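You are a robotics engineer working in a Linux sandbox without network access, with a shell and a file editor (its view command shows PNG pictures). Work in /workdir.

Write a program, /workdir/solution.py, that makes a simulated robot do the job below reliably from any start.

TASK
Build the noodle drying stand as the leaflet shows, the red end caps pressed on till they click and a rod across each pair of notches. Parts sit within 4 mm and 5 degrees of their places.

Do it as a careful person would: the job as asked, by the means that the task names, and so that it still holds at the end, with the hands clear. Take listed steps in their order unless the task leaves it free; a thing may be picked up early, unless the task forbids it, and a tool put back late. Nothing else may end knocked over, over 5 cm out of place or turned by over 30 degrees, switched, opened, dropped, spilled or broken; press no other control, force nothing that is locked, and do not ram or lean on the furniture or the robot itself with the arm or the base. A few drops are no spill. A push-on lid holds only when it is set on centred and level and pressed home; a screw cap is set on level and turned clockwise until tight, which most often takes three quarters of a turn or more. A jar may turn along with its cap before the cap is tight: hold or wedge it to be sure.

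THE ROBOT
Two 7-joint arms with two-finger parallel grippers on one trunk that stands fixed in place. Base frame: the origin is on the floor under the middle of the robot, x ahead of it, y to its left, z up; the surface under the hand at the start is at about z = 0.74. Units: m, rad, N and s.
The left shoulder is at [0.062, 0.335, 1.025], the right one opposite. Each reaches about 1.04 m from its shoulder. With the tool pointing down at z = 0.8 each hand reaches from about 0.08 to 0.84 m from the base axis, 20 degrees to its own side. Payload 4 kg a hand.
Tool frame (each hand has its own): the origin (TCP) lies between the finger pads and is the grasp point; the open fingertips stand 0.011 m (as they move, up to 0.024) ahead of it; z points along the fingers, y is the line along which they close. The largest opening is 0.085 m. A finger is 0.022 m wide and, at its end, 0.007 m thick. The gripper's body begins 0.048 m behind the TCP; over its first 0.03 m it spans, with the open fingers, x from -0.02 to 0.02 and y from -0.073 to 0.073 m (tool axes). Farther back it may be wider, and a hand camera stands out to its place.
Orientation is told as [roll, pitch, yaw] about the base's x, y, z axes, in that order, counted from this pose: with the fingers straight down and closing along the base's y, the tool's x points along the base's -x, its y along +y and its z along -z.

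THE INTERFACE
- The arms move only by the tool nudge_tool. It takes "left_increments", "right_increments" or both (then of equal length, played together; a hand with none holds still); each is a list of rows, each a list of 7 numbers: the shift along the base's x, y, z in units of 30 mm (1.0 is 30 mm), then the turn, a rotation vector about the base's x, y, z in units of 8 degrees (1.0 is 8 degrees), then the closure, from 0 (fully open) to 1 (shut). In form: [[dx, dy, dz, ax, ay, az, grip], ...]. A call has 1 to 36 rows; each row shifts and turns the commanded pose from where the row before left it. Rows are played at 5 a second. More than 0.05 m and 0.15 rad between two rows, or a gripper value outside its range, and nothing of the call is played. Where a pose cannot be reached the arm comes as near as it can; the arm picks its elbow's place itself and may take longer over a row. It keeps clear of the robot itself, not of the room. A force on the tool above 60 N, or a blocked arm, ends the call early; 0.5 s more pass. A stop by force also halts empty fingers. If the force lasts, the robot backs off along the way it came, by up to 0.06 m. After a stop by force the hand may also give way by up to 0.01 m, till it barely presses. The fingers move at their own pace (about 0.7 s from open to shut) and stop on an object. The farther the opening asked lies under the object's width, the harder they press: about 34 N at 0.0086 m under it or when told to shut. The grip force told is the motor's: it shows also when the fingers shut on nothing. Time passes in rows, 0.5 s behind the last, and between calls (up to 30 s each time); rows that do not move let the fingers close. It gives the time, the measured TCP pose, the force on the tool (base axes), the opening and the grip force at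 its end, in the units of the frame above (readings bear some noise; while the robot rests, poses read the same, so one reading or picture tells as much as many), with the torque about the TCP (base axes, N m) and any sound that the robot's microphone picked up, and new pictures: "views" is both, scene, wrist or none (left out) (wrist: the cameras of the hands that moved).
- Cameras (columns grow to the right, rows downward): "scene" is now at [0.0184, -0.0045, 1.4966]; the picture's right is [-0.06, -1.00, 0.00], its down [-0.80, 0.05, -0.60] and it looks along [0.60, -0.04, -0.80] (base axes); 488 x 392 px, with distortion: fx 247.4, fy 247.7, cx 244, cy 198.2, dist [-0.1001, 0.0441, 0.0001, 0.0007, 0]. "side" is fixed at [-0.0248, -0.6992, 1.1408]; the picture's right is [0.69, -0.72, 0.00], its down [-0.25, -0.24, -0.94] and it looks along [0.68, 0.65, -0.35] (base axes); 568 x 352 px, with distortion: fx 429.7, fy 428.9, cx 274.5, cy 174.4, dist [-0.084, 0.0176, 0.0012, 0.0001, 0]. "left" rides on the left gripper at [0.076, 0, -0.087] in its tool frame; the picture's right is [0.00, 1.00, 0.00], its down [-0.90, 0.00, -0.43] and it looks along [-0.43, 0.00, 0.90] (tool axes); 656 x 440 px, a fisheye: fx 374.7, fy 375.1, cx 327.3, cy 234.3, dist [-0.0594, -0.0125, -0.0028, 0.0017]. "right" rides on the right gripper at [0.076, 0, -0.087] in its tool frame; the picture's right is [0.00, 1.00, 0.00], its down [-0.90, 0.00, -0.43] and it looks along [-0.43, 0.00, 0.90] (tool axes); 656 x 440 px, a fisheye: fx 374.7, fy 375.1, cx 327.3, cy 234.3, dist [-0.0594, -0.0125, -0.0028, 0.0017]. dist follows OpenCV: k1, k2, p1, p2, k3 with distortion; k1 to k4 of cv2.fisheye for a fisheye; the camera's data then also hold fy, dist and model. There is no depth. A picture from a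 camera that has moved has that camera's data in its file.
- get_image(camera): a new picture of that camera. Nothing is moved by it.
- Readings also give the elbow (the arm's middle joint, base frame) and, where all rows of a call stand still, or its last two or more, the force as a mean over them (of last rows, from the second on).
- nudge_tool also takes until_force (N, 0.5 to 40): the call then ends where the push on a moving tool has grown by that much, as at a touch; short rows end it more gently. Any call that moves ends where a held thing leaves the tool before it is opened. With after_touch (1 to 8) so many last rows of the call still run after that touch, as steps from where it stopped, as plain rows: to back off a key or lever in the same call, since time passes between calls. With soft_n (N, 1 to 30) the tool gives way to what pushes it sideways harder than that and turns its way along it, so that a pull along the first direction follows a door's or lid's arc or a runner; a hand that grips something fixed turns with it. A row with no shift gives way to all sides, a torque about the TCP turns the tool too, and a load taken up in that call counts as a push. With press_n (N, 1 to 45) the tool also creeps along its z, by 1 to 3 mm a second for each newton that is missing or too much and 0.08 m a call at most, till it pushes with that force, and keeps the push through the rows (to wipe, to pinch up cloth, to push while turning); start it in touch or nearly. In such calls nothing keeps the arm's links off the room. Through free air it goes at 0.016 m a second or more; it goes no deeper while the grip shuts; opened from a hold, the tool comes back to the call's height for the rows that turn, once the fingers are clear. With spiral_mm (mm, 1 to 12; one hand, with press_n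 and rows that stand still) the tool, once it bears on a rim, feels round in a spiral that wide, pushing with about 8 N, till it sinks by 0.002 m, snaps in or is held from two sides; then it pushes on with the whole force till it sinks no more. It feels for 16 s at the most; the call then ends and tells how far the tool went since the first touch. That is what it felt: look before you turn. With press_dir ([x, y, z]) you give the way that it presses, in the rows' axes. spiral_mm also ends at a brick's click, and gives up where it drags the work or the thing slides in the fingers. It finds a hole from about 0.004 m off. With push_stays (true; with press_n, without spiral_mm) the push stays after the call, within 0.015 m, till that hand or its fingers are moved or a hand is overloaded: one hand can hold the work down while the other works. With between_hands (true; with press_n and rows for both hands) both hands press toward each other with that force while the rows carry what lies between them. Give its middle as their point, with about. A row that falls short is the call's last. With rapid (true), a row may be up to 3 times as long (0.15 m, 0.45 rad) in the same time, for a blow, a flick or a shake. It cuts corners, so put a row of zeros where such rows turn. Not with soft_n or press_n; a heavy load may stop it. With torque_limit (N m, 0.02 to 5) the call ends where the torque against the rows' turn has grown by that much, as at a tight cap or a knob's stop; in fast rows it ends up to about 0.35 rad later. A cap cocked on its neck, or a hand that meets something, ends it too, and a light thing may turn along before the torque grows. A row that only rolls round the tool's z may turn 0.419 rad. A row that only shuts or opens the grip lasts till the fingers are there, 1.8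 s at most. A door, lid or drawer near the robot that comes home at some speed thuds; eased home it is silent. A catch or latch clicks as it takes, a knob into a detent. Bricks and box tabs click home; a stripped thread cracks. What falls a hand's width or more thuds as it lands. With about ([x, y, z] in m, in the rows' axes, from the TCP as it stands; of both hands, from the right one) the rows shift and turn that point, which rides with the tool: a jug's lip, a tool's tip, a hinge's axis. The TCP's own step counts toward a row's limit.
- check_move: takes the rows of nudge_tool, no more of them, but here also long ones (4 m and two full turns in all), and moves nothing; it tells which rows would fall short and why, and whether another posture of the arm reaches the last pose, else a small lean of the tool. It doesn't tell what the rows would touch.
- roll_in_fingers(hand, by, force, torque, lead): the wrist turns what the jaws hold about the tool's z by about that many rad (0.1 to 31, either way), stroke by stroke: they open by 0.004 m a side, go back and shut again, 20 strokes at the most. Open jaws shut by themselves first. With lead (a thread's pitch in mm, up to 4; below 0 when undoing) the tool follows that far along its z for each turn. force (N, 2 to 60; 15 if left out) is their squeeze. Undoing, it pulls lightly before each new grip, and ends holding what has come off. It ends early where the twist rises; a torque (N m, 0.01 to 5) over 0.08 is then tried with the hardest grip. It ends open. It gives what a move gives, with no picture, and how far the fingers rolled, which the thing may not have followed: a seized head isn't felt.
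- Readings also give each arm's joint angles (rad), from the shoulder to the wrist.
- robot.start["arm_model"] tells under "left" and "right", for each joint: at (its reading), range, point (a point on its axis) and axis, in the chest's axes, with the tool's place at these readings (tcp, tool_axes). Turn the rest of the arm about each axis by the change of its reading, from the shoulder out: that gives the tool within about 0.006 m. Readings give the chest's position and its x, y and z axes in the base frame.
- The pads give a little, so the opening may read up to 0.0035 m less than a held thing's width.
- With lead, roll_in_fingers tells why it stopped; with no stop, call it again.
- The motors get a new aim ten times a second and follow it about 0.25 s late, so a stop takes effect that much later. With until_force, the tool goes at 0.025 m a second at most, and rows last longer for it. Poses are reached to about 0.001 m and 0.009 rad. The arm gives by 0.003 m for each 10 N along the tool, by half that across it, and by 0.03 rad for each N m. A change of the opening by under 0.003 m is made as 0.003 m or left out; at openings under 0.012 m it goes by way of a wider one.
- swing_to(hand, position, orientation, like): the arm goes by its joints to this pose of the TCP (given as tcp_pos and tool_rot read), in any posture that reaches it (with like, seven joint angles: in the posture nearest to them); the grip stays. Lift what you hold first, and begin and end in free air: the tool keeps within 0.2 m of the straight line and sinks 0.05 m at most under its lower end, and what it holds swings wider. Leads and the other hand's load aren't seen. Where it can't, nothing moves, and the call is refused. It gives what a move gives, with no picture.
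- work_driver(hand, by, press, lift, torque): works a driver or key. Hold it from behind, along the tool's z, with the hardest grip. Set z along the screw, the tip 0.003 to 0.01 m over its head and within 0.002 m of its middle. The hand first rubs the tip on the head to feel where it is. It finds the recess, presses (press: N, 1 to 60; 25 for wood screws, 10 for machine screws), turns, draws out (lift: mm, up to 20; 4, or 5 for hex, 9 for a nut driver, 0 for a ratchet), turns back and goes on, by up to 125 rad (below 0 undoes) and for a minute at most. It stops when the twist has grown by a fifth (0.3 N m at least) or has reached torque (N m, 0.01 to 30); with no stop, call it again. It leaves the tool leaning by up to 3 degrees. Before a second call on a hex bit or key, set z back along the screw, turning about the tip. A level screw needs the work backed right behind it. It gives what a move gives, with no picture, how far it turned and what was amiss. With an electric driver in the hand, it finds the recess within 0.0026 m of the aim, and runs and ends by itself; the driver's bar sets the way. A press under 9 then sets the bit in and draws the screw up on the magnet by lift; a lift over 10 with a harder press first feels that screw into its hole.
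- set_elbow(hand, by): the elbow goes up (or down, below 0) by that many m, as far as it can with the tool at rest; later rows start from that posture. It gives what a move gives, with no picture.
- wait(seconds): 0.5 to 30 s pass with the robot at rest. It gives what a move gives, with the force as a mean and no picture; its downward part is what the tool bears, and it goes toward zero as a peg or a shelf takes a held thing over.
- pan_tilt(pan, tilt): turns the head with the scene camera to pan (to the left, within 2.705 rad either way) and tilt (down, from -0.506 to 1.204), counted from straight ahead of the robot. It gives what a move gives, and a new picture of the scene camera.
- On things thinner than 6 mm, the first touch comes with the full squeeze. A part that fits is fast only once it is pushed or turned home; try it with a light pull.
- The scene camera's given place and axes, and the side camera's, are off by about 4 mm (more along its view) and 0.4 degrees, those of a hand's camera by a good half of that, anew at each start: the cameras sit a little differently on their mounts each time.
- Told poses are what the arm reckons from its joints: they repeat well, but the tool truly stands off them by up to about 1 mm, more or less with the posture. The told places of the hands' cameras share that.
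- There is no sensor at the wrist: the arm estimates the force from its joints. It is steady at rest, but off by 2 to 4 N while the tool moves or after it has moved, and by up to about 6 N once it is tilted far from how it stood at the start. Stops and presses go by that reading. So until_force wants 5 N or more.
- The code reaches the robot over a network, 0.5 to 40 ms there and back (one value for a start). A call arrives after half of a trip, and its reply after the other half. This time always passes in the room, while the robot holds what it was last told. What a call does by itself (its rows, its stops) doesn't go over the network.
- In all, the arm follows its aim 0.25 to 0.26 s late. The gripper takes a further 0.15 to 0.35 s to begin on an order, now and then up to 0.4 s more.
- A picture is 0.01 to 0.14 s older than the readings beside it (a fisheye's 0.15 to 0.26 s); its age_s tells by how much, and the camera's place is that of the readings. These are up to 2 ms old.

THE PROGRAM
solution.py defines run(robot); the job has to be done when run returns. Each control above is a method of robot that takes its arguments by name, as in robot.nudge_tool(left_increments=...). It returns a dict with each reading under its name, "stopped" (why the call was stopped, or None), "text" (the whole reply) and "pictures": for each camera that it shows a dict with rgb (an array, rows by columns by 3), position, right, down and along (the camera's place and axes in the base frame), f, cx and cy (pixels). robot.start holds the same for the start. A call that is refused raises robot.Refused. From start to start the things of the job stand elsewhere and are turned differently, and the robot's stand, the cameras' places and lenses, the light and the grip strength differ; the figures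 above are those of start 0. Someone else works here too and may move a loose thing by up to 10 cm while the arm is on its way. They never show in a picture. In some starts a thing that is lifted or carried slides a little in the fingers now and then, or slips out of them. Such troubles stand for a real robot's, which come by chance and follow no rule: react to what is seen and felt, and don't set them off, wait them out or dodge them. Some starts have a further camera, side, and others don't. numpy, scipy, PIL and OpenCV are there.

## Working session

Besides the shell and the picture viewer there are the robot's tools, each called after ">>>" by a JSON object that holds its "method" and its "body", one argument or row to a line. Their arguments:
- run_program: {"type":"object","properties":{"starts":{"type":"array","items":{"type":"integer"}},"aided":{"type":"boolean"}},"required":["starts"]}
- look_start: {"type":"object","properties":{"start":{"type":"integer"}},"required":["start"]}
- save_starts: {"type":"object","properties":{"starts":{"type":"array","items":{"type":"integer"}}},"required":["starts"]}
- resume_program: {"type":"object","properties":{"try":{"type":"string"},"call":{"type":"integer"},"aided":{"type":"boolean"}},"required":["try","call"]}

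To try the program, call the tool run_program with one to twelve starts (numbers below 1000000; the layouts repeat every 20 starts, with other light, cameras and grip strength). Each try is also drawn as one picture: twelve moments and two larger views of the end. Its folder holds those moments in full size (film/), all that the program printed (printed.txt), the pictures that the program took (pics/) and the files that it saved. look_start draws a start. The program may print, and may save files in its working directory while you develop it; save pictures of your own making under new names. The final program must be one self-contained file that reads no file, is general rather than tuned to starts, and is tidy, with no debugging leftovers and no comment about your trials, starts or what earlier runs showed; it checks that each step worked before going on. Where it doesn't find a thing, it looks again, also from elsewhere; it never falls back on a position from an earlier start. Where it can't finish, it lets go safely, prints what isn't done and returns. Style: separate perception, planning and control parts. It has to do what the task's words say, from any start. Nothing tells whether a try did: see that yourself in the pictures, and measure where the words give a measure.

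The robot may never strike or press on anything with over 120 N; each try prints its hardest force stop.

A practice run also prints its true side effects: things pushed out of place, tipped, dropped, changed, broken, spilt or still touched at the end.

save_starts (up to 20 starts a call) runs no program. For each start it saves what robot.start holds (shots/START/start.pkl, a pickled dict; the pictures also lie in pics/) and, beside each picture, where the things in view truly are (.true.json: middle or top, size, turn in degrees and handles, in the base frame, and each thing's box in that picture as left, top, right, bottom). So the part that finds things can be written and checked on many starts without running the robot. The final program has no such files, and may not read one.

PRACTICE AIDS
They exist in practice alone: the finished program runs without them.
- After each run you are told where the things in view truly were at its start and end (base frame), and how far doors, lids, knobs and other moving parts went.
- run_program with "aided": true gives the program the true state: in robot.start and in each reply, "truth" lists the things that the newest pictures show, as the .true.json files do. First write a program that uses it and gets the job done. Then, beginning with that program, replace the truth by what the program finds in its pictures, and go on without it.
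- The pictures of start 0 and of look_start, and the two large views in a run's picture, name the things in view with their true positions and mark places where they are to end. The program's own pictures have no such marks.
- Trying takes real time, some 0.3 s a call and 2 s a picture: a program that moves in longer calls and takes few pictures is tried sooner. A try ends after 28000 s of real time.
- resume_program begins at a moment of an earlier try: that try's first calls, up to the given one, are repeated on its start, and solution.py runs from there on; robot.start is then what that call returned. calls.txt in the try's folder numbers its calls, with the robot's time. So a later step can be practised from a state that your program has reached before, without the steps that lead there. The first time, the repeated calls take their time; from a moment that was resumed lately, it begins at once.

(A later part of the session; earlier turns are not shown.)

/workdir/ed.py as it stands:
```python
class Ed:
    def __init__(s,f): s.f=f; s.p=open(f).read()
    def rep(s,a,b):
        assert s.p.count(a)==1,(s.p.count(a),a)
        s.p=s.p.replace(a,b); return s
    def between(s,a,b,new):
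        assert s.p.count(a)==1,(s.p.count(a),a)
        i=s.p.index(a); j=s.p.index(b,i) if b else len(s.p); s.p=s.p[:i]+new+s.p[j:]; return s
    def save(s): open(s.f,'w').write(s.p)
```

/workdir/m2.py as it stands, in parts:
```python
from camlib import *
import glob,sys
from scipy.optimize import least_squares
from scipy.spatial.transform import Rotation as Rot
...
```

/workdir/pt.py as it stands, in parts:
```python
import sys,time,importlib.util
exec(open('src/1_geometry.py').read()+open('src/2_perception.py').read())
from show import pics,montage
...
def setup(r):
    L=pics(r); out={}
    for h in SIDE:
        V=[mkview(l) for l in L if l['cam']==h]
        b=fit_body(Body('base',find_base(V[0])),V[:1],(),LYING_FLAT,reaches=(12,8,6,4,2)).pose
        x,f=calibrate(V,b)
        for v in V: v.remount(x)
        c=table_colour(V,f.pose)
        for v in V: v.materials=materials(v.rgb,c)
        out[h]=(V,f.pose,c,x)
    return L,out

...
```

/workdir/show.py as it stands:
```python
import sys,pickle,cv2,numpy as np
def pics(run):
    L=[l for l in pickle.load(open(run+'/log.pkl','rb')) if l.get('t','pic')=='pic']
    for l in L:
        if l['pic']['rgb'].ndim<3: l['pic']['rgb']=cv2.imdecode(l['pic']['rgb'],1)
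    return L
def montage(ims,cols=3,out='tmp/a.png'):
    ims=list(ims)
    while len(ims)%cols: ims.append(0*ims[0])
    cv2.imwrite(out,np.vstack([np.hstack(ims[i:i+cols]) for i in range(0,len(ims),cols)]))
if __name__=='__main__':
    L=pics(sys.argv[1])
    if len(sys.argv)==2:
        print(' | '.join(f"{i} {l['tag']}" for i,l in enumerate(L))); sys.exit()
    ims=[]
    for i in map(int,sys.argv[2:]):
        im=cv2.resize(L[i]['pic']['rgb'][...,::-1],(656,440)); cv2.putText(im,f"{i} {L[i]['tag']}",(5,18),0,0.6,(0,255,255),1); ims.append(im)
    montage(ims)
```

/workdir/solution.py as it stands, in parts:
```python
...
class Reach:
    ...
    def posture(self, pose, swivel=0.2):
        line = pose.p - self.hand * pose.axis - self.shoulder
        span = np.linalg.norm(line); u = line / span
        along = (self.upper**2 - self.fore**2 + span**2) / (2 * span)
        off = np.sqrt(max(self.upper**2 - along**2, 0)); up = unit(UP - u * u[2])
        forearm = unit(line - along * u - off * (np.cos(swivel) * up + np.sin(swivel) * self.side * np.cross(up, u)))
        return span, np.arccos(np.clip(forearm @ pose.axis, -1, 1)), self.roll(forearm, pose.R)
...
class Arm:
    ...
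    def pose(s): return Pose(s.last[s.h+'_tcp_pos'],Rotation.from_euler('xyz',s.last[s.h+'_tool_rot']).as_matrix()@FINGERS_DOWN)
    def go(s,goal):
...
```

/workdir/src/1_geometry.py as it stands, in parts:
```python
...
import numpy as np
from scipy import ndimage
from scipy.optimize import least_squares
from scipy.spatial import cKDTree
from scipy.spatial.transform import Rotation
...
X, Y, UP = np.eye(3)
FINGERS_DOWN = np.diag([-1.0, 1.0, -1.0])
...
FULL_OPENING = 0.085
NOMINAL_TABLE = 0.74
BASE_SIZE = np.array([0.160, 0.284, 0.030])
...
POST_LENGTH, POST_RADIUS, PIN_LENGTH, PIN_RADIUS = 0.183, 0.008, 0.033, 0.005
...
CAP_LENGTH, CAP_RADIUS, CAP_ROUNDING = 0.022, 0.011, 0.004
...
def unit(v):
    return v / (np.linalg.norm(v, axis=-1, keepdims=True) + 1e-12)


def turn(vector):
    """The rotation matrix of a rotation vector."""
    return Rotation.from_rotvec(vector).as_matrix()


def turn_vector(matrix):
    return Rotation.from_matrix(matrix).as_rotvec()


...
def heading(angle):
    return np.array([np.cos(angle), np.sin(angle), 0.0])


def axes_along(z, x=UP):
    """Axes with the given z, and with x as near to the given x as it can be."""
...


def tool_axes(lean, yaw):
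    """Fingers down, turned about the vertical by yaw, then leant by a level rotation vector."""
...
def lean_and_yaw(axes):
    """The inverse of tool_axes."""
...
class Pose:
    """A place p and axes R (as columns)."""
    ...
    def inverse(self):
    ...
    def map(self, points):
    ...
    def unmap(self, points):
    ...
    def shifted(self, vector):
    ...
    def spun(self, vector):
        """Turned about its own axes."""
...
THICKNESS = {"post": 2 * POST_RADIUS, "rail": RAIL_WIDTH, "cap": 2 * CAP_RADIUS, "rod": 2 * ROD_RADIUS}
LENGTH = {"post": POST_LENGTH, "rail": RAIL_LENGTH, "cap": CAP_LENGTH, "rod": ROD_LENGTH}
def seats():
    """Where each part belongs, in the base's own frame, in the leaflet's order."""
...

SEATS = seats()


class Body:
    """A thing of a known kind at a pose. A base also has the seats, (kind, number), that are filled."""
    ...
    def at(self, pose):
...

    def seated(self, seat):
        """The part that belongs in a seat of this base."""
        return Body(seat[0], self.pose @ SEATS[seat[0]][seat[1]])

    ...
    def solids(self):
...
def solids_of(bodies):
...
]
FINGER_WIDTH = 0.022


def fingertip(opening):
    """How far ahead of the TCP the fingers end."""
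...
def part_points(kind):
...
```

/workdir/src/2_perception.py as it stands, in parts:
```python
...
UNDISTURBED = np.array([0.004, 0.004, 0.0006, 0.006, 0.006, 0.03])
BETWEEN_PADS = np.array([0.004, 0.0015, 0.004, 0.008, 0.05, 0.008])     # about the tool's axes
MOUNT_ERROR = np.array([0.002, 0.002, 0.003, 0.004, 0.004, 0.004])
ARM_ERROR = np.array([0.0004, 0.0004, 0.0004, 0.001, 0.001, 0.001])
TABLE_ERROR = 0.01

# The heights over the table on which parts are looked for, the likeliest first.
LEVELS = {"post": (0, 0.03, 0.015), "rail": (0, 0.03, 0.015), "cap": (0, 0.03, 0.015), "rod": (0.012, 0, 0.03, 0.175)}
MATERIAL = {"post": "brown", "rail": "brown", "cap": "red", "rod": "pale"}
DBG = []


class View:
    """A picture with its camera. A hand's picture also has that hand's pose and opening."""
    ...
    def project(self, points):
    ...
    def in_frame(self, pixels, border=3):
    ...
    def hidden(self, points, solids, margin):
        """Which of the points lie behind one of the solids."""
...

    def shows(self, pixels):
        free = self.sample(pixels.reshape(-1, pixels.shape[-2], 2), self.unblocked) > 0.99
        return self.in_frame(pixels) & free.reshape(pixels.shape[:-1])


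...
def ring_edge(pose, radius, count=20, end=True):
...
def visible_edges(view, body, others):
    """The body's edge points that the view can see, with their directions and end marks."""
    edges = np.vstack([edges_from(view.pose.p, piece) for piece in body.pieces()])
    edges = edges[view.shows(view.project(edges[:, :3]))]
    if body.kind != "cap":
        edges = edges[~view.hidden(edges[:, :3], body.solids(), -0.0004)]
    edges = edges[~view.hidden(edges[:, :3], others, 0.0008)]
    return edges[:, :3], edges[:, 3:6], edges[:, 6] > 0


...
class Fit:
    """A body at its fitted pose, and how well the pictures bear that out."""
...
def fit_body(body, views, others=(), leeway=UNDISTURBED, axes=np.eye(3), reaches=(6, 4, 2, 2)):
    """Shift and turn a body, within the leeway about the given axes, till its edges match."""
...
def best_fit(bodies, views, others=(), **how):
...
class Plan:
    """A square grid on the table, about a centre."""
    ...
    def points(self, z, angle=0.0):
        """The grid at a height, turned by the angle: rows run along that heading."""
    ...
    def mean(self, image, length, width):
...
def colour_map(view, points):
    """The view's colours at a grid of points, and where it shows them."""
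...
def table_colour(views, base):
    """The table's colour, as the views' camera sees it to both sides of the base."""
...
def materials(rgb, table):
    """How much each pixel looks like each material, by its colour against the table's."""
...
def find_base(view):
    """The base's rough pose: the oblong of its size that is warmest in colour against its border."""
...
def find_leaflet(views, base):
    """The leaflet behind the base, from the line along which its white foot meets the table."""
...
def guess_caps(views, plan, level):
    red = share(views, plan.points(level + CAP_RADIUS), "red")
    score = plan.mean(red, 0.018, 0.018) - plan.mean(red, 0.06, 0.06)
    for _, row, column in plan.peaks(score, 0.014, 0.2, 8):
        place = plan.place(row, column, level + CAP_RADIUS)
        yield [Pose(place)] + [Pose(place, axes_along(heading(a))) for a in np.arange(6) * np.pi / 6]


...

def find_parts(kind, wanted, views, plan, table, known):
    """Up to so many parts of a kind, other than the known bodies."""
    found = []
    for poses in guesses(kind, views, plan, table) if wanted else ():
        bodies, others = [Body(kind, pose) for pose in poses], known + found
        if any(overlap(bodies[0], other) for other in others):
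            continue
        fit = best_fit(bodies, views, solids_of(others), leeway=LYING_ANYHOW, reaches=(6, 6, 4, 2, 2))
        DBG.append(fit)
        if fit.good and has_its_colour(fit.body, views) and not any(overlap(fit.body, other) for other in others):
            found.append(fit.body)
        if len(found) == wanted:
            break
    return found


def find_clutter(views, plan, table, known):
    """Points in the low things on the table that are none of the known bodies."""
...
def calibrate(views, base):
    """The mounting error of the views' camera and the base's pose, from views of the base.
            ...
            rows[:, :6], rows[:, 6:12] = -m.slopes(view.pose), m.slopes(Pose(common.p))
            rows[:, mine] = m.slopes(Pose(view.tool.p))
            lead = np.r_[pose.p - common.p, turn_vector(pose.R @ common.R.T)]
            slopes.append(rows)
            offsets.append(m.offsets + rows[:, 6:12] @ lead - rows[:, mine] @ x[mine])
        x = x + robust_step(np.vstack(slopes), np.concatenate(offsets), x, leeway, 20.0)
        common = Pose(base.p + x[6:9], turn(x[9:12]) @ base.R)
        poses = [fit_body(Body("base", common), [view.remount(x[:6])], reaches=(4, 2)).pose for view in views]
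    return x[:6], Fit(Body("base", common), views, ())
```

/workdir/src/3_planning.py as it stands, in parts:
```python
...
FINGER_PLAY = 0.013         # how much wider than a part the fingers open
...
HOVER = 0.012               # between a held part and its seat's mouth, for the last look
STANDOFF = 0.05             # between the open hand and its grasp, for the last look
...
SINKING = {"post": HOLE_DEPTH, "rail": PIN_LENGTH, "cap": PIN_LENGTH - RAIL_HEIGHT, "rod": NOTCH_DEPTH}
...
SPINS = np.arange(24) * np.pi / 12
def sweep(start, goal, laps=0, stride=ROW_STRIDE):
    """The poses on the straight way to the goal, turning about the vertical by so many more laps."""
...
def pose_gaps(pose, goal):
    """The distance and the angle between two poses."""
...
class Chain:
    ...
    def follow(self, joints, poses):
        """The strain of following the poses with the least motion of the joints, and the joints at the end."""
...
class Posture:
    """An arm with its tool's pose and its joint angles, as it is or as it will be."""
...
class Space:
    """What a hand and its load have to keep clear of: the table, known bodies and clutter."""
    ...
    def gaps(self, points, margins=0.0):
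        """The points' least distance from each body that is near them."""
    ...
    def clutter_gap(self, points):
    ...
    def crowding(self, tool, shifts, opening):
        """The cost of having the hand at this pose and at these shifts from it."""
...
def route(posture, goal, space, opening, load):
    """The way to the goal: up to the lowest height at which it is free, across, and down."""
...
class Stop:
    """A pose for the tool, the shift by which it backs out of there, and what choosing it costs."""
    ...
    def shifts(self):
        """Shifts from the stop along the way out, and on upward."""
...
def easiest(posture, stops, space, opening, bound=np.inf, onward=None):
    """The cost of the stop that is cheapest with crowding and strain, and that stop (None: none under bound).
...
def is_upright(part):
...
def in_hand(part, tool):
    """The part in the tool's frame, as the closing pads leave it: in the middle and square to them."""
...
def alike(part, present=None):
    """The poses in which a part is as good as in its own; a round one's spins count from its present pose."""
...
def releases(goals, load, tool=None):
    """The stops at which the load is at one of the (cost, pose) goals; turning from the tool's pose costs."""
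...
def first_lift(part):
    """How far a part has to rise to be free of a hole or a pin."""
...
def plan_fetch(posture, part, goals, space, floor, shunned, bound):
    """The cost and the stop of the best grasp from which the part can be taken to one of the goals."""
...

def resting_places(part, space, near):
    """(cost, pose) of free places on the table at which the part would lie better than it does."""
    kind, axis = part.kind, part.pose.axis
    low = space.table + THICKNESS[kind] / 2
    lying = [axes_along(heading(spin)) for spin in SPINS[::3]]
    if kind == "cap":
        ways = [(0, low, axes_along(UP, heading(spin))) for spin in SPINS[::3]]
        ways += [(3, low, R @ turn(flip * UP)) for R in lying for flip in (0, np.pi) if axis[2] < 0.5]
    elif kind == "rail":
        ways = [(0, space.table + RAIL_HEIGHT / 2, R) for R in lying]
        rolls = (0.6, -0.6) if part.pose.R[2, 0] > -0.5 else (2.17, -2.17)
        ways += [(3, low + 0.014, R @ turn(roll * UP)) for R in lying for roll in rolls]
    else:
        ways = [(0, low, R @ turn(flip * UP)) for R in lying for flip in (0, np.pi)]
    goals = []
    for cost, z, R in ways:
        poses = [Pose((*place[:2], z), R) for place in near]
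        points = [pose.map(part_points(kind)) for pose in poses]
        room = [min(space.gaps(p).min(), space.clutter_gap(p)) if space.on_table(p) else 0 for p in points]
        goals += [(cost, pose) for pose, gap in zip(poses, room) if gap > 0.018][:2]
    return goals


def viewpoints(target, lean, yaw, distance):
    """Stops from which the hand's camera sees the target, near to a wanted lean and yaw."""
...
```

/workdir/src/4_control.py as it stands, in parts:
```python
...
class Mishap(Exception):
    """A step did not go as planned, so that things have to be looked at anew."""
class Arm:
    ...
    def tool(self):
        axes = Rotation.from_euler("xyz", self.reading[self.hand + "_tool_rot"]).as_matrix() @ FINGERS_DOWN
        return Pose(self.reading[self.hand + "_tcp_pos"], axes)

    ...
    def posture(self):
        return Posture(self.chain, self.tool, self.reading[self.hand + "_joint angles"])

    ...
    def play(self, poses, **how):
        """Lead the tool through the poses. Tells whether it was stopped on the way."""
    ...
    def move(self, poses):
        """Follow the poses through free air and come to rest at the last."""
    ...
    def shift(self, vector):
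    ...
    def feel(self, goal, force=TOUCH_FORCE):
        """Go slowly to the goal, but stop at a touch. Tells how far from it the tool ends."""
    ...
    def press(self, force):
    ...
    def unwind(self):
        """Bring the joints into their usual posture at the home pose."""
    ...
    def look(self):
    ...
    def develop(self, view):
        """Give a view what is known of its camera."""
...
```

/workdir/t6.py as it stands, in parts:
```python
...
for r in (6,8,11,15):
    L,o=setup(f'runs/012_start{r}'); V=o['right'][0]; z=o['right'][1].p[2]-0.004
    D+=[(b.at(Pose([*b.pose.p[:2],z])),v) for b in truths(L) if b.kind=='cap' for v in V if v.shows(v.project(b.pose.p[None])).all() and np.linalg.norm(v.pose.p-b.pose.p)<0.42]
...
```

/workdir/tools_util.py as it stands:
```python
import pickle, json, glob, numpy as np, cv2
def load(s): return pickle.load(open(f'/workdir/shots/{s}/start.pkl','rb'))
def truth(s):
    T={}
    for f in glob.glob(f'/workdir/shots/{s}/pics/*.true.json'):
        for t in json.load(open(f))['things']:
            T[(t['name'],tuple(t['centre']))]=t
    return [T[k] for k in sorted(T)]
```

```bash
cd /workdir; python - <<'EOF'
from ed import Ed
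Ed('src/1_geometry.py').rep("FINGER_WIDTH = 0.022\n","FINGER_WIDTH = 0.022\nCAMERA_PLACE, CAMERA_AIM = np.array([0.076, 0, -0.087]), np.array([-0.34, 0, 0.94])\n").rep('''SEATS = seats()
''','''SEATS = seats()
ORDER = [(kind, number) for kind in SEATS for number in range(len(SEATS[kind]))]
''').rep('''    def seated(self, seat):''','''    def without(self, seat):
        return Body(self.kind, self.pose, [other for other in self.filled if other != seat])

    def including(self, seat):
        return Body(self.kind, self.pose, self.without(seat).filled + (seat,))

    def seated(self, seat):''').save()
e=Ed('src/3_planning.py')
e.between('def resting_places','    lying = [','''def resting_places(part, space, area):
    """(cost, pose) of free places in the area at which the part would lie better than it does."""
    def free(points, gap):
        return (area.find_simplex(points[:, :2]) >= 0).all() and min(space.gaps(points).min(), space.clutter_gap(points)) > gap

    kind, axis = part.kind, part.pose.axis
    low = space.table + THICKNESS[kind] / 2
    grid = Plan(part.pose.p, 0.5, 0.025).points(low).reshape(-1, 3)
    grid = grid[np.argsort(np.linalg.norm(grid - part.pose.p, axis=1))]
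    spots = [spot for spot in grid if free(spot[None], 0.029)]
''')
e.between('''        poses = [Pose((*place[:2]''','''    return goals''','''        poses = (Pose((*spot[:2], z), R) for spot in spots)
        roomy = (pose for pose in poses if free(pose.map(part_points(kind)), 0.018))
        goals += [(cost, pose) for pose in itertools.islice(roomy, 0, 13, 6)]
''')
e.save()
Ed('src/1_geometry.py').rep("from scipy import ndimage\nfrom scipy.optimize import least_squares\nfrom scipy.spatial import cKDTree","from scipy.spatial import Delaunay, cKDTree").save()
e=Ed('src/2_perception.py')
e.rep('''    edges = edges[view.shows(view.project(edges[:, :3]))]
''','''    pixels = view.project(edges[:, :3])
    edges = edges[view.shows(pixels) | view.in_frame(pixels) & view.between_fingers(edges[:, :3])]
''')
e.rep('''    def shows(self, pixels):''','''    def between_fingers(self, points):
        return self.tool is not None and np.abs(self.tool.unmap(points)[:, 1]) < self.opening / 2 + 0.0015

    def shows(self, pixels):''')
e.rep("BETWEEN_PADS =","SEATED = np.array([0.003, 0.003, 0.0015, 0.01, 0.01, 0.02])\nBETWEEN_PADS =")
e.rep('''"rod": (0.012, 0, 0.03, 0.175)}''','''"rod": (0.012, 0, 0.03, 0.171)}''')
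e.rep("DBG = []\n","").rep("        DBG.append(fit)\n","")
e.rep('''        yield [Pose(place)] + [Pose(place, axes_along(heading(a))) for a in np.arange(6) * np.pi / 6]''','''        yield [Pose(place)] + [Pose(place, axes_along(heading(a))) for a in np.arange(6) * np.pi / 6]''')
e.rep('''            found.append(fit.body)
''','''            found.append(settle_cap(fit.body, views, solids_of(others)) if kind == "cap" else fit.body)
''')
e.rep('''def find_parts(''','''def settle_cap(cap, views, others):
    """A found cap, standing straight or lying level, with its open end told from its closed one."""
    axis = cap.pose.axis * ((0, 0, 1) if abs(cap.pose.axis[2]) > 0.7 else (1, 1, 0))
    ways = [cap.at(Pose(cap.pose.p, axes_along(s * axis))) for s in (1, -1)]
    cap = max(ways, key=lambda way: hollowness(way, views, others) - hollowness(way.at(way.pose.spun(np.pi * X)), views, others))
    return fit_body(cap, views, others, LYING_FLAT + [0, 0, 0.003, 0, 0, 0.2]).body


def hollowness(cap, views, others):
    """How much the end that should be open looks it: below zero if plain, zero if not in sight."""
    face = cap.pose @ Pose(-CAP_LENGTH / 2 * UP)
    rings = np.array([ring_edge(face, radius, 12)[:, :3] for radius in (0.0025, 0.0075)])
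    ratios = []
    for view in views:
        colours, shown = colour_map(view, rings)
        if unit(face.p - view.pose.p) @ face.axis > 0.25 and shown.all() and not view.hidden(rings[0], others, 0).any():
            ratios.append(np.divide(*colours[..., 0].mean(1)))
    return 0.8 - np.median(ratios) if ratios else 0.0


def find_parts(''')
e.p+='''

def fit_load(load, view):
    """The held part's fit in the room's frame. It may have slid or swung between the pads."""
    def fit(poses):
        return best_fit([load.at(view.tool @ pose) for pose in poses], [view],
                        leeway=BETWEEN_PADS, axes=view.tool.R, reaches=(8, 6, 4, 2))

    unmoved = fit([load.pose])
    if unmoved.support > 0.85 and unmoved.ends > 0.65:
        return unmoved
    slides = itertools.product((0, 0.007, -0.007, 0.014, -0.014), (0, 0.007, -0.007), (0, 0.12, -0.12, 0.25, -0.25))
    grip = np.array([0, 0, 0.012])
    slid = fit([Pose(grip + (x, 0, z), turn(swing * Y)) @ load.pose.shifted(-grip) for x, z, swing in slides])
    return slid if slid.support > unmoved.support + 0.07 else unmoved


def misfit(part, wanted):
    """How far and by what angle a part is off the wanted one."""
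    along = part.pose.axis @ wanted.pose.axis
    angle = np.arccos(np.clip(abs(along) if part.kind in ("rail", "rod") else along, -1, 1))
    return np.array([np.linalg.norm(part.pose.p - wanted.pose.p), angle])


class Bench:
    """What is known of the table and of the things on it."""

    def __init__(self, base):
        self.table = base.p[2] - BASE_SIZE[2] / 2
        self.stand, self.leaflet, self.loose = Body("base", base), None, []
        self.clutter, self.area = np.zeros((0, 3)), None

    def bodies(self, but=None):
        return [body for body in [self.stand, self.leaflet, *self.loose] if body and body is not but]

    def floor_under(self, part):
        on_base = (np.abs(self.stand.pose.unmap(part.pose.p)[:2]) < BASE_SIZE[:2] / 2).all()
        return self.table + BASE_SIZE[2] * on_base

    def lacking(self, kind):
        """How many parts of a kind are neither in the stand nor found."""
        return (len(SEATS[kind]) - sum(seat[0] == kind for seat in self.stand.filled)
                - sum(part.kind == kind for part in self.loose))

    def refit_stand(self, views, others=(), search=False):
        """Bring the stand's pose up to date, and tell whether it was seen."""
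        others = [*others, *solids_of(self.bodies(self.stand))]
        fit = fit_body(self.stand, views, others)
        for view in views if search else ():
            if fit.sides < 0.6:
                rough = find_base(view)
                rough = max((rough, rough.spun(np.pi * UP)), key=lambda pose: pose.R[:, 0] @ self.stand.pose.R[:, 0])
                fit = fit_body(self.stand.at(Pose([*rough.p[:2], self.stand.pose.p[2]], rough.R)), views, (),
                               LYING_FLAT, reaches=(12, 8, 6, 4, 2))
        if fit.sides >= 0.6:
            self.stand = fit.body
        return fit.sides >= 0.6

    def check_seat(self, seat, views):
        """Mark a seat as filled or empty where the pictures show it clearly, and tell whether it is filled."""
        wanted, rest = self.stand.seated(seat), self.stand.without(seat)
        fit = fit_body(wanted, views, rest.solids(), SEATED)
        in_place = (misfit(fit.body, wanted) < SEAT_TOLERANCE).all()
        if fit.good and in_place:
            self.stand = self.stand.including(seat)
        elif fit.good or fit.count > 20 and (fit.sides < 0.4 or seat[0] == "rod" and fit.ends < 0.3):
            self.stand = rest
        return seat in self.stand.filled

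    def survey(self, views):
        """Find everything anew."""
        self.loose = []
        if not self.refit_stand(views, search=True):
            return
        for seat in ORDER:
            self.check_seat(seat, views)
        self.leaflet = find_leaflet(views, self.stand.pose) or self.leaflet
        plan = Plan(self.stand.pose.p + 0.05 * Y, 0.55, 0.002)
        for kind in ("rail", "post", "cap", "rod"):
            self.loose += find_parts(kind, self.lacking(kind), views, plan, self.table, self.bodies())
        self.clutter = find_clutter(views, Plan(plan.centre, 0.6, 0.003), self.table, self.bodies())
        if self.area is None:
            parts = [self.stand, *self.loose]
            self.area = Delaunay(np.vstack([part.pose.map(part_points(part.kind))[::7, :2] for part in parts]))
'''
e.rep("TABLE_ERROR = 0.01\n","TABLE_ERROR = 0.01\nSEAT_TOLERANCE = (0.003, 0.06)\n")
e.save()
EOF
cat > src/5_job.py <<'EOF'


# =============================================================================
# The job: fill the seats in the leaflet's order, and look anew after any mishap
# =============================================================================

MOST_MISHAPS = 20
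PRESSES = (15, 28, 45)
SEATING_OFFSETS = (0, 0, 0.0025, -0.0025, 0.005, -0.005)

# Views for the left hand, mirrored for the right: (target from the base's middle, lean, yaw, distance).
BASE_VIEWS = [
    ((0, 0), (0, 0), 1.6, 0.40), ((0, 0), (0, -0.5), 1.6, 0.34), ((0, 0), (-0.5, -0.1), 2.4, 0.32),
    ((0, 0), (0, -0.1), 3.1, 0.30), ((0, 0), (0.3, -0.2), 3.6, 0.34),
]
SURVEY_VIEWS = [
    ((0, 0.04), (0, -0.2), 4.7, 0.37), ((0, 0.26), (0, -0.2), 4.7, 0.37), ((-0.15, 0), (0, 0), 3.1, 0.37),
    ((-0.08, 0.27), (0, 0), 3.1, 0.37), ((0.05, 0.28), (-0.2, -0.1), 1.6, 0.37),
]
SEARCH_VIEWS = [
    ((0, 0), (0, -0.7), 3.1, 0.35), ((0, 0.05), (-0.5, 0), 4.7, 0.33), ((-0.15, 0.2), (0, 0), 1.6, 0.35),
    ((0.2, 0.3), (0, -0.3), 1.6, 0.38), ((0.2, 0.3), (0, -0.3), 0.5, 0.38), ((0, 0.45), (0, 0), 1.6, 0.38),
    ((-0.1, 0.45), (0, 0), 3.1, 0.38),
]


class Impasse(Exception):
    """The job cannot be taken any further."""


class Job:
    def __init__(self, robot):
        self.robot = robot
        self.arms = [Arm(robot, hand) for hand in ("left", "right")]
        self.bench = None
        self.active = None          # the arm that is away from its home
        self.way_back = []          # shifts that lead the active hand out from among the things
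        self.origin = None          # where the held part came from
        self.clicked = set()
        self.shunned = []           # grasps that were tried and came to nothing

    # ---- getting about ----

    def space(self, but=None):
        if self.bench is None or self.bench.area is None:
            return Space(self.bench.bodies() if self.bench else [], NOMINAL_TABLE + POST_LENGTH)
        return Space(self.bench.bodies(but), self.bench.table, self.bench.clutter)

    def travel(self, arm, goal):
        if self.active not in (None, arm):
            self.park(self.active)
        self.active = arm
        way = route(arm.posture, goal, self.space(), arm.opening, arm.load)
        if way is None:
            raise Mishap("no free way was found")
        arm.move(way)

    def park(self, arm):
        self.travel(arm, arm.home)
        if arm.twisted and not arm.load:
            arm.unwind()
        self.active = None

    def back_out(self, arm):
        while self.way_back:
            arm.shift(self.way_back.pop(0))

    def let_go(self, arm, way_out):
        opening, arm.load = THICKNESS[arm.load.kind] + FINGER_PLAY, None
        self.way_back = [way_out]
        arm.grip(opening)
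        self.back_out(arm)

    # ---- looking ----

    def take_views(self, arm, stations):
        views, base = [], self.bench.stand.pose
        for (x, y), (roll, pitch), yaw, distance in stations:
            stops = viewpoints(base.p + (x, arm.side * y, 0), (arm.side * roll, pitch), arm.side * yaw, distance)
            _, stop = easiest(arm.posture, stops, self.space(), FULL_OPENING, 8)
            if stop:
                self.travel(arm, stop.tool)
                arm.grip(FULL_OPENING)
                views.append(arm.look())
        return views

    def find_bench(self):
        """Find the base roughly, and the leaflet, with the head's camera."""
        for arm in self.arms:
            self.park(arm)
        for pan, tilt in ((0, 0.95), (0.4, 0.95), (-0.4, 0.95), (0, 0.65)):
            view = View(self.robot.pan_tilt(pan=pan, tilt=tilt)["pictures"]["scene"])
            fit = fit_body(Body("base", find_base(view)), [view], (), LYING_FLAT + [0, 0, 0.01, 0, 0, 0])
            if fit.sides > 0.6:
                self.bench = Bench(Pose([*fit.pose.p[:2], NOMINAL_TABLE + BASE_SIZE[2] / 2], fit.pose.R))
                view.materials = materials(view.rgb, table_colour([view], fit.pose))
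                self.bench.leaflet = find_leaflet([view], fit.pose)
                return
        raise Impasse("the base was not found")

    def learn_camera(self, arm):
        """Find how the hand's camera sits and sees colours, from views of the base. Gives the survey's views."""
        close = self.take_views(arm, BASE_VIEWS)
        wide = self.take_views(arm, SURVEY_VIEWS)
        for view in close:
            rough = fit_body(Body("base", find_base(view)), [view], (), LYING_FLAT, reaches=(12, 8, 6, 4, 2))
            result = calibrate(close + wide, rough.pose) if rough.sides > 0.7 else None
            if result:
                arm.mount, base = result
                arm.table_colour = table_colour(close + wide, base)
                self.bench.stand, self.bench.table = Body("base", base), base.p[2] - BASE_SIZE[2] / 2
                return [arm.develop(view) for view in wide]
        raise Mishap(f"the {arm.hand} hand's camera did not make out the base")

    def take_stock(self):
        """Look over the whole bench, and from more places if a part is not to be seen."""
        if self.bench is None:
            self.find_bench()
        views = []
        arms = sorted(self.arms, key=lambda arm: arm is not self.active)
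        for arm in arms:
            views += self.learn_camera(arm) if arm.table_colour is None else self.take_views(arm, SURVEY_VIEWS)
        self.bench.survey(views)
        for arm in reversed(arms):
            if any(self.bench.lacking(kind) for kind in SEATS):
                more = self.take_views(arm, SEARCH_VIEWS)
                self.bench.survey(views + more)
                views += more
        self.clicked &= set(self.bench.stand.filled)

    def look_again_for_stand(self, arm):
        """The stand is not where it was: find it from higher up."""
        arm.shift(0.1 * UP)
        views = [arm.look()]
        for idle in self.arms if not self.bench.refit_stand(views, search=True) else ():
            if idle is not arm:
                if not self.bench.refit_stand(self.take_views(idle, SURVEY_VIEWS), search=True):
                    raise Mishap("the stand was lost from sight")

    # ---- fetching ----

    def choose(self, kind, goals_for):
        """The arm, the part of this kind and the grasp by which it gets most easily to one of its goals."""
        bound, choice = 25.0, None
        pairs = [(arm, part) for arm in self.arms for part in self.bench.loose if part.kind == kind]
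        pairs.sort(key=lambda pair: np.linalg.norm(pair[1].pose.p - pair[0].home.p))
        for arm, part in pairs:
            change = 0.5 * (arm is not self.active)
            cost, stop = plan_fetch(arm.posture, part, goals_for(part), self.space(part),
                                    self.bench.floor_under(part), self.shunned, bound - change)
            if stop:
                bound, choice = cost + change - 0.2, (arm, part, stop)
        return choice

    def pick(self, arm, part, stop):
        """Look at the part from close by, grasp it, and lift it free."""
        kind, others = part.kind, solids_of(self.bench.bodies(part))
        self.shunned.append(stop.tool)
        arm.grip(THICKNESS[kind] + FINGER_PLAY)
        self.travel(arm, stop.entry)
        near = STANDOFF * unit(stop.way_out)
        self.way_back = [stop.way_out - near]
        if np.linalg.norm(self.way_back[0]) > 0.001:
            arm.go(stop.tool.shifted(near))
        fit = fit_body(part, [arm.look()], others)
        if not fit.good or misfit(fit.body, part)[0] > 0.008:
            self.shunned.pop()
            raise Mishap(f"a {kind} is not where it was")
        grasp = fit.pose @ part.pose.inverse() @ stop.tool
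        arm.go(grasp.shifted(0.6 * near))
        self.way_back = [stop.way_out]
        if arm.feel(grasp) > 0.003:
            raise Mishap(f"the fingers met something on their way to a {kind}")
        arm.grip(0.0)
        if not -0.0045 < arm.width - THICKNESS[kind] < 0.003:
            arm.grip(THICKNESS[kind] + FINGER_PLAY)
            raise Mishap(f"the fingers did not close on a {kind}")
        self.bench.loose.remove(part)
        arm.load, self.origin = in_hand(fit.body, arm.tool), fit.body
        if arm.feel(arm.tool.shifted(first_lift(part)), LIFT_FORCE) > 0.006:
            self.let_go(arm, stop.way_out)
            raise Mishap(f"a {kind} does not come free")
        self.way_back = [stop.way_out * (0.3 if stop.way_out[2] > 0.99 * STANDOFF and is_upright(part) else 1)]
        self.back_out(arm)
        self.shunned.pop()

    def set_down(self, arm, goals):
        """Lay the held part down at one of the goals."""
        _, stop = easiest(arm.posture, releases(goals, arm.load), self.space(), THICKNESS[arm.load.kind] + FINGER_PLAY)
        if stop is None:
            raise Mishap(f"no place was found to lay a {arm.load.kind} down")
        self.travel(arm, stop.tool.shifted(0.035 * UP))
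        self.way_back = [0.035 * UP]
        arm.feel(stop.tool.shifted(-0.001 * UP))
        self.let_go(arm, stop.way_out)

    def resting_places(self, part):
        return resting_places(part, self.space(part), self.bench.area)

    # ---- placing ----

    def plan_release(self, arm, seat, staying):
        present = arm.tool @ arm.load.pose if staying else None
        goals = [(0, pose) for pose in alike(self.bench.stand.seated(seat), present)]
        stops = releases(goals, arm.load, arm.tool if staying else None)
        _, stop = easiest(arm.posture, stops, self.space(), THICKNESS[seat[0]] + FINGER_PLAY)
        if stop is None:
            raise Mishap(f"the {seat[0]} cannot be brought to its seat as it is held")
        return stop

    def line_up(self, arm, seat, stop):
        """Hold the part just over its seat, as both are seen. Gives the stop for seating it."""
        height = (SINKING[seat[0]] + HOVER) * UP
        for _ in range(5):
            hover = stop.tool.shifted(height)
            if (pose_gaps(arm.tool, hover) < (0.02, 0.2)).all():
                arm.go(hover)
            else:
                self.travel(arm, hover)
            view = arm.look()
            held = fit_load(arm.load, view)
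            if held.sides > 0.6:
                arm.load = in_hand(held.body, view.tool)
            seen = self.bench.refit_stand([view], held.body.solids())
            if not seen:
                self.look_again_for_stand(arm)
            stop = self.plan_release(arm, seat, seen)
            if seen and (pose_gaps(hover, stop.tool.shifted(height)) < (0.005, 0.04)).all():
                return stop
        raise Mishap(f"the {seat[0]} could not be lined up with its seat")

    def lower(self, arm, stop, offset):
        """Lower the part till it touches, and tell whether it has sunk into its seat."""
        kind = arm.load.kind
        tip = arm.load.pose.map(-LENGTH[kind] / 2 * UP * (kind in ("post", "cap")))
        target = stop.tool.map(tip) + offset * unit(np.cross(stop.tool.R[:, 1], UP))
        over = stop.tool.shifted(target - stop.tool.map(tip) + (SINKING[kind] + 0.006) * UP)
        arm.go(over)
        self.way_back = [(SINKING[kind] + HOVER) * UP]
        aside = (target - arm.tool.map(tip)) * (1, 1, 0)
        start = arm.tool.shifted(aside)
        end = start.shifted((target[2] - start.map(tip)[2] - 0.002) * UP)
        arm.play([start] + sweep(start, end, stride=FEELING_STRIDE), until_force=TOUCH_FORCE)
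        return arm.tool.map(tip)[2] - target[2] < min(0.5 * SINKING[kind], 0.005)

    def place(self, arm, seat):
        kind = seat[0]
        stop = self.plan_release(arm, seat, False)
        arm.clicked = False
        for offset in SEATING_OFFSETS:
            stop = self.line_up(arm, seat, stop)
            if self.lower(arm, stop, offset * (kind != "rod")):
                break
            self.way_back = []
            arm.go(stop.tool.shifted((SINKING[kind] + HOVER) * UP))
        else:
            raise Mishap(f"a {kind} does not go into its seat")
        self.let_go(arm, stop.way_out)
        if arm.clicked and kind == "cap":
            self.clicked.add(seat)
        view = arm.look()
        self.bench.refit_stand([view], self.bench.stand.seated(seat).solids())
        if not self.bench.check_seat(seat, [view]):
            raise Mishap(f"a {kind} is not seen to sit right")

    def press_home(self, seat):
        """Press a cap with the shut fingertips till it clicks."""
        top = self.bench.stand.seated(seat).pose.p + (CAP_LENGTH / 2 + 0.006) * UP
        leans = [np.zeros(3)] + [0.25 * heading(spin) for spin in SPINS[::3]]
        axes = [tool_axes(lean, spin) for lean in leans for spin in SPINS[::2]]
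        stops = [Stop(Pose(top - fingertip(0) * R[:, 2], R), way_out=0.015 * UP) for R in axes]
        plans = [(*easiest(arm.posture, stops, self.space(), 0.0), arm) for arm in self.arms]
        _, stop, arm = min(plans, key=lambda plan: plan[0] + 2 * (plan[2] is not self.active))
        if stop is None:
            raise Impasse("a cap cannot be reached for pressing")
        arm.grip(0.0)
        self.travel(arm, stop.entry)
        arm.go(stop.tool)
        arm.clicked, self.way_back = False, [0.03 * UP]
        arm.feel(stop.tool.shifted(-0.008 * UP))
        for force in PRESSES:
            if not arm.clicked:
                arm.press(force)
        self.back_out(arm)
        if not arm.clicked:
            raise Mishap("a cap did not click")
        self.clicked.add(seat)

    # ---- the whole ----

    def open_seats(self):
        filled = self.bench.stand.filled if self.bench else ()
        return [seat for seat in ORDER if seat not in filled or seat[0] == "cap" and seat not in self.clicked]

    def fill(self, seat):
        if seat in self.bench.stand.filled:
            return self.press_home(seat)
        kind = seat[0]
        if self.active and self.active.twisted:
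            self.park(self.active)
        goals = [(0, pose) for pose in alike(self.bench.stand.seated(seat))]
        choice = self.choose(kind, lambda part: goals)
        if choice:
            self.pick(*choice)
            return self.place(choice[0], seat)
        choice = self.choose(kind, self.resting_places)
        if choice is None:
            raise Mishap(f"no {kind} was found that can be grasped")
        arm, part, stop = choice
        goals = self.resting_places(part)
        self.pick(arm, part, stop)
        self.set_down(arm, goals)
        raise Mishap(f"a {kind} had to be turned over first")

    def free_hands(self):
        """Back the working hand out, and have it lay down what it holds."""
        arm = self.active
        if arm:
            if arm.opening == 0 and not arm.load:
                arm.rest(1.5)
            self.back_out(arm)
            if arm.load:
                self.set_down(arm, [(0, self.origin.pose)] + self.resting_places(self.origin))

    def build(self):
        """Work till a look over the whole stand shows every seat filled."""
        mishaps = 0
        while mishaps < MOST_MISHAPS:
            try:
                self.free_hands()
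                self.take_stock()
                if not self.open_seats():
                    return
                while self.open_seats():
                    self.fill(self.open_seats()[0])
            except Mishap as mishap:
                print(f"Looking again: {mishap}.")
            mishaps += 1
        raise Impasse("too many things went wrong")

    def withdraw(self):
        """Leave with empty hands, well clear of the stand."""
        for step in (self.free_hands, self.free_hands, lambda: self.active and self.park(self.active)):
            try:
                step()
            except Mishap as mishap:
                print(f"On withdrawing: {mishap}.")


def run(robot):
    job = Job(robot)
    try:
        job.build()
    except Impasse as impasse:
        print(f"Giving up: {impasse}.")
    job.withdraw()
    undone = ", ".join(f"{kind} {number + 1}" for kind, number in job.open_seats())
    print(f"Not done: {undone}." if undone else "The stand is built.")
EOF
cat > src/dev.py <<'EOF'


# ======================= DEV WRAPPER (not part of the final program) =======================
import pickle, time, traceback, sys, io, contextlib
LOG, TXT = [], []
class D: truth = {}; t = 0; tag = ''; job = None; n = 0; calls = 0
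KIND = {'noodle rod': 'rod', 'notched rail': 'rail', 'post': 'post', 'red end cap': 'cap', 'wooden base': 'base'}
def say(*a): TXT.append('%6.1f c%d ' % (D.t, D.calls) + ' '.join(str(np.round(x, 3).tolist()) if isinstance(x, np.ndarray) else str(x) for x in a))
def mm(v): return np.round(np.asarray(v) * 1e3, 1).tolist()
def terr(b):
    c = [t for t in D.truth.get('now', []) if KIND.get(t['name']) == b.kind]
    if not c: return ''
    t = min(c, key=lambda t: np.linalg.norm(b.pose.p - t['centre']))
    return 'terr %s tilt %s' % (mm(b.pose.p - t['centre']), t['tilt'])
class Spy:
    def __init__(s, r): s.r = r; s.start = r.start; s.Refused = r.Refused
    def __getattr__(s, n):
        def f(**k):
            o = getattr(s.r, n)(**k); D.calls += 1; D.t = o.get('time_s', D.t)
            if o.get('truth'): D.truth['now'] = o['truth']
            x = [l[:150] for l in o['text'].split('\n') if l.startswith('heard') or 'out of reach' in l or 'fell short' in l]
            if n == 'nudge_tool':
                h = 'left' if 'left_increments' in k else 'right'
                if x or o['stopped'] or 'until_force' in k or 'press_n' in k: say('   ', h, len(k[h + '_increments']), o[h + '_tcp_pos'], 'F', o[h + '_force'], 'w', o[h + '_grip_width'], (o['stopped'] or '')[:70], x or '')
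            elif n != 'get_image': say('   ', n, x or '')
            if n in ('get_image', 'pan_tilt'): D.pic = dict(list(o['pictures'].values())[0])
            return o
        return f
def after(owner, name, post=None, pre=None):
    get = (lambda: owner[name]) if isinstance(owner, dict) else (lambda: getattr(owner, name))
    old = get()
    def new(*a, **k):
        if pre: pre(*a, **k)
        t = time.process_time(); r = old(*a, **k)
        if post: post(r, time.process_time() - t, *a, **k)
        return r
    owner.__setitem__(name, new) if isinstance(owner, dict) else setattr(owner, name, new)
def _look(v, dt, arm):
    d = D.pic; d['rgb'] = cv2.imencode('.jpg', d['rgb'], [1, 95])[1]; b = D.job.bench
    pk = lambda x: x and (x.kind, x.pose.p, x.pose.R, x.filled)
    v.idx = len(LOG)
    LOG.append(dict(t='pic', tag=D.tag, cam=arm.hand, pic=d, pose=(v.tool.p, v.tool.R), w=v.opening, truth=D.truth.get('now'), mount=arm.mount, colour=arm.table_colour,
                    load=pk(arm.load), bodies=[pk(x) for x in b.bodies()], table=b.table, q=arm.posture.joints, views=None))
    say('  look', v.idx, D.tag, arm.hand)
after(Arm, 'look', _look)
def tag(t):
    def f(*a, **k): D.tag = t
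    return f
def tl(T): l, y = lean_and_yaw(T.R); return 'at %s lean %s yaw %.1f' % (np.round(T.p, 3).tolist(), np.round(l[:2], 2).tolist(), y)
after(Job, 'take_views', pre=tag('survey'))
after(Job, 'pick', pre=lambda s, arm, part, stop: (tag('pick ' + part.kind)(), say('PICK', arm.hand, part.kind, part.pose.p, part.pose.axis, tl(stop.tool), 'out', stop.way_out, 'q', np.round(arm.posture.joints, 1))))
after(Job, 'choose', lambda r, dt, *a: say('  choose %.1fs' % dt))
after(Job, 'line_up', lambda r, dt, s, arm, seat, stop: say('  lined up', tl(r.tool)), lambda s, arm, seat, stop: tag('hover %s%d' % seat)())
after(Job, 'lower', lambda r, dt, s, arm, stop, off: (say('  lower', r, 'off', mm(arm.tool.p - stop.tool.p)), tag('done')()))
after(Job, 'learn_camera', lambda r, dt, s, arm: say('CAM', mm(arm.mount), terr(s.bench.stand)))
after(Job, 'press_home', pre=lambda s, seat: say('PRESS', seat))
after(Job, 'set_down', pre=lambda s, arm, g: say('SETDOWN', len(g)))
def _load(f, dt, load, v):
    p = v.tool.inverse() @ f.pose
    say('  load %.2f %.2f n%d' % (f.sides, f.ends, f.count), mm(p.p - load.pose.p), 'rot %.1f' % np.degrees(turn_vector(p.R @ load.pose.R.T)[1]), terr(f.body), '%.1fs' % dt)
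after(globals(), 'fit_load', _load)
def _fit(f, dt, body, views, *a, **k):
    who = sys._getframe(2).f_code.co_name
    if who in ('pick', 'check_seat', 'refit_stand') and (len(views) == 1 or f.sides > 0.5 or who == 'refit_stand'):
        say('  %s %s %.2f %.2f n%d' % (who, body.kind, f.sides, f.ends, f.count), mm(f.pose.p - body.pose.p), 'rot %.1f' % np.degrees(pose_gaps(f.pose, body.pose)[1]), terr(f.body) if len(views) == 1 else '')
after(globals(), 'fit_body', _fit)
def _survey(r, dt, b, views):
    say('SURVEY %.1fs' % dt, [v.idx for v in views], 'filled', len(b.stand.filled), 'lacking', [b.lacking(k) for k in SEATS], [(p.kind, np.round(p.pose.p, 3).tolist(), round(p.pose.axis[2], 1)) for p in b.loose if p.kind == (D.job.open_seats() or [[0]])[0][0]])
after(Bench, 'survey', _survey)
after(Job, '__init__', lambda r, dt, s, robot: setattr(D, 'job', s))
_run = run
def run(robot):
    global print
    real = print; out = []
    def print(*a): say('PRINT', *a); out.append(' '.join(a).replace('Looking again: ', ''))
    t = time.process_time()
    try: _run(Spy(robot))
    except Exception: TXT.append(traceback.format_exc()); out.append(traceback.format_exc()[-500:])
    finally:
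        pickle.dump(LOG, open('log.pkl', 'wb')); open('full.txt', 'w').write('\n'.join(TXT))
    real(' | '.join(out)[-700:], 'cpu %.0f' % (time.process_time() - t), 'pics', len(LOG))
EOF
cat > mk.sh <<'EOF'
#!/bin/bash
# mk.sh: final program;  mk.sh dev [extra]: with the logging wrapper
cd /workdir; cat src/[1-5]_*.py > final.py; cp final.py solution.py
[ -n "$1" ] && cat src/dev.py $2 >> solution.py
python -m py_compile solution.py; wc -l final.py
EOF
chmod +x mk.sh; ./mk.sh dev; python -m pyflakes final.py 2>&1 | head
```

```text
1751 final.py
python3.13: No module named pyflakes
```

```bash
cd /workdir; python - <<'EOF'
from ed import Ed
Ed('src/2_perception.py').rep('''return x[:6], Fit(Body("base", common), views, ())''','return x[:6], common').save()
Ed('pt.py').rep("exec(open('src/1_geometry.py').read()+open('src/2_perception.py').read())","import glob\nexec(''.join(open(f).read() for f in sorted(glob.glob('src/[1-5]_*.py'))))").rep("c=table_colour(V,f.pose)","c=table_colour(V,f)").rep("out[h]=(V,f.pose,c,x)","out[h]=(V,f,c,x)").save()
EOF
cat > t7.py <<'EOF'
exec(open('pt.py').read())
from tools_util import load
def tl(T): l, y = lean_and_yaw(T.R); return '%s lean %s yaw %.1f' % (np.round(T.p, 3).tolist(), np.round(l[:2], 2).tolist(), y)
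class R: pass
def put(a,P):
    a.reading=dict(a.reading); a.reading[a.hand+'_tcp_pos']=P.tool.p; a.reading[a.hand+'_tool_rot']=Rotation.from_matrix(P.tool.R@FINGERS_DOWN).as_euler('xyz'); a.reading[a.hand+'_joint angles']=P.joints
def mv(self,poses):
    s,q=self.chain.follow(self.posture.joints,poses); put(self,Posture(self.chain,poses[-1],q)); mv.top=max(p.p[2] for p in poses); mv.s=s
Arm.move=mv
def unw(a): put(a,Posture(a.chain,a.home,a.chain.follow(np.array(PARKED_JOINTS),[a.home]*5)[1]))
Arm.unwind=unw
def mkjob(r):
    L,o=setup(f'runs/012_start{r}'); V=o['left'][0]+o['right'][0]; V=[V[i] for i in (5,6,7,8,9,15,16,17,18,19) if i<len(V)]
    rb=R(); rb.start=load(r); J=Job(rb); J.bench=Bench(o['right'][1]); J.bench.survey(V)
    for a in J.arms: unw(a)
    return J
if __name__=='__main__':
  for r in map(int,sys.argv[1:]):
    J=mkjob(r); print(r,[J.bench.lacking(k) for k in SEATS],J.bench.stand.filled,np.round(J.arms[0].posture.joints,1))
    for seat in ORDER:
        t=time.time(); goals=[(0,p) for p in alike(J.bench.stand.seated(seat))]; c=J.choose(seat[0],lambda p:goals); dt=time.time()-t
        if not c: print(seat,'NONE'); break
        a,part,stop=c; cr=J.space(part).crowding(stop.tool,stop.shifts(),THICKNESS[part.kind]+FINGER_PLAY); a.opening=THICKNESS[part.kind]+FINGER_PLAY
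        J.travel(a,stop.entry); a.go(stop.tool); J.bench.loose.remove(part); a.load=in_hand(part,a.tool); a.opening=0; a.shift(first_lift(part)+stop.way_out*0.3)
        t=time.time(); rel=J.plan_release(a,seat,False); J.travel(a,rel.tool.shifted((SINKING[seat[0]]+HOVER)*UP))
        print(seat[0],a.hand[0],'%.1fs'%dt,tl(stop.tool),'c%.1f+%.1f'%(stop.cost,cr),'->',tl(rel.tool),'top %.2f s%.1f %.1fs'%(mv.top,mv.s,time.time()-t))
        a.go(rel.tool); a.load=None; a.opening=0.03; a.go(rel.entry); J.bench.stand=J.bench.stand.including(seat)
EOF
python t7.py 8 6
```

```text
8 [0, 0, 0, 0] () [-0.8  0.5 -0.6  1.1  0.3  1.6  1.8]
post r 0.4s [0.498, -0.437, 0.885] lean [0.0, 0.0] yaw -2.6 c0.0+0.0 -> [0.595, -0.046, 0.889] lean [-0.01, 0.0] yaw -2.6 top 0.94 s0.0 0.1s
post r 0.3s [0.553, -0.436, 0.885] lean [0.0, 0.0] yaw -2.6 c0.0+0.0 -> [0.475, -0.046, 0.889] lean [-0.01, 0.0] yaw -2.6 top 0.94 s0.0 0.1s
post r 0.3s [0.443, -0.437, 0.886] lean [-0.0, -0.0] yaw -2.6 c0.0+0.0 -> [0.595, -0.29, 0.89] lean [-0.01, 0.01] yaw -2.6 top 0.94 s0.0 0.1s
post r 0.4s [0.608, -0.436, 0.885] lean [0.0, 0.0] yaw -2.6 c0.0+0.0 -> [0.475, -0.29, 0.89] lean [-0.01, 0.0] yaw -2.6 top 0.94 s0.0 0.1s
rail r 0.2s [0.34, -0.132, 0.767] lean [-0.25, 0.02] yaw -1.6 c0.1+0.0 -> [0.595, -0.164, 0.923] lean [-0.25, 0.0] yaw -1.6 top 0.99 s0.0 0.0s
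rail r 0.1s [0.407, -0.155, 0.767] lean [-0.01, 0.1] yaw -1.5 c0.3+1.4 -> [0.475, -0.168, 0.924] lean [0.01, 0.0] yaw -1.6 top 0.99 s0.0 0.0s
cap r 1.7s [0.555, -0.374, 0.77] lean [0.0, -0.0] yaw 2.1 c0.0+0.0 -> [0.595, -0.046, 0.942] lean [-0.0, 0.0] yaw 1.6 top 0.99 s0.0 0.1s
cap r 1.4s [0.623, -0.374, 0.769] lean [-0.0, -0.0] yaw 1.0 c0.0+0.0 -> [0.475, -0.046, 0.942] lean [-0.0, 0.0] yaw 1.6 top 0.99 s0.0 0.1s
cap r 1.1s [0.435, -0.363, 0.769] lean [0.0, 0.0] yaw 1.6 c0.0+0.2 -> [0.595, -0.29, 0.943] lean [-0.0, 0.0] yaw 1.6 top 0.99 s0.0 0.1s
cap r 2.3s [0.385, -0.34, 0.768] lean [0.22, 0.13] yaw 2.1 c0.1+0.0 -> [0.475, -0.294, 0.942] lean [0.25, 0.0] yaw 1.6 top 0.99 s0.0 0.1s
rod r 8.9s [0.493, 0.176, 0.771] lean [0.25, -0.0] yaw 3.1 c0.1+1.4 -> [0.547, -0.258, 0.929] lean [-0.0, 0.01] yaw 3.1 top 0.99 s0.0 0.1s
rod l 5.5s [0.47, 0.151, 0.772] lean [-0.5, 0.0] yaw -0.0 c0.8+0.1 -> [0.523, -0.217, 0.931] lean [-0.27, 0.0] yaw -0.0 top 0.99 s0.0 0.1s
rod l 5.8s [0.47, 0.106, 0.776] lean [0.0, -0.0] yaw 0.0 c0.7+1.1 -> [0.523, -0.181, 0.931] lean [-0.27, -0.0] yaw -0.0 top 0.98 s0.0 0.1s
rod l 1.9s [0.461, 0.077, 0.772] lean [-0.5, -0.01] yaw 0.0 c0.6+0.2 -> [0.523, -0.141, 0.928] lean [-0.53, 0.01] yaw -0.0 top 0.99 s0.0 0.1s
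rod l 1.4s [0.471, 0.038, 0.773] lean [-0.25, -0.0] yaw 0.0 c0.1+0.0 -> [0.523, -0.11, 0.928] lean [-0.27, 0.0] yaw -0.0 top 0.99 s0.0 0.1s
('rod', 5) NONE
6 [0, 0, 0, 0] () [-0.8  0.5 -0.6  1.1  0.3  1.6  1.8]
post r 0.5s [0.509, -0.436, 0.884] lean [-0.0, -0.0] yaw -2.6 c0.0+0.0 -> [0.497, -0.012, 0.889] lean [-0.0, -0.0] yaw -2.6 top 0.94 s0.0 0.1s
post r 0.4s [0.454, -0.437, 0.884] lean [-0.0, -0.0] yaw -2.6 c0.0+0.0 -> [0.377, -0.009, 0.889] lean [-0.0, -0.0] yaw -2.6 top 0.94 s0.0 0.1s
post r 0.5s [0.399, -0.437, 0.886] lean [-0.0, -0.0] yaw -2.6 c0.0+0.0 -> [0.49, -0.256, 0.89] lean [-0.0, -0.0] yaw -2.6 top 0.94 s0.0 0.1s
post r 2.0s [0.346, -0.436, 0.884] lean [-0.12, 0.22] yaw -2.6 c0.1+0.0 -> [0.372, -0.251, 0.889] lean [-0.12, 0.23] yaw -2.6 top 0.94 s0.0 0.1s
rail l 0.7s [0.247, -0.19, 0.767] lean [-0.0, 0.02] yaw 1.6 c0.1+0.0 -> [0.493, -0.134, 0.922] lean [0.0, -0.0] yaw 1.5 top 0.98 s0.0 0.0s
('rail', 1) NONE
```

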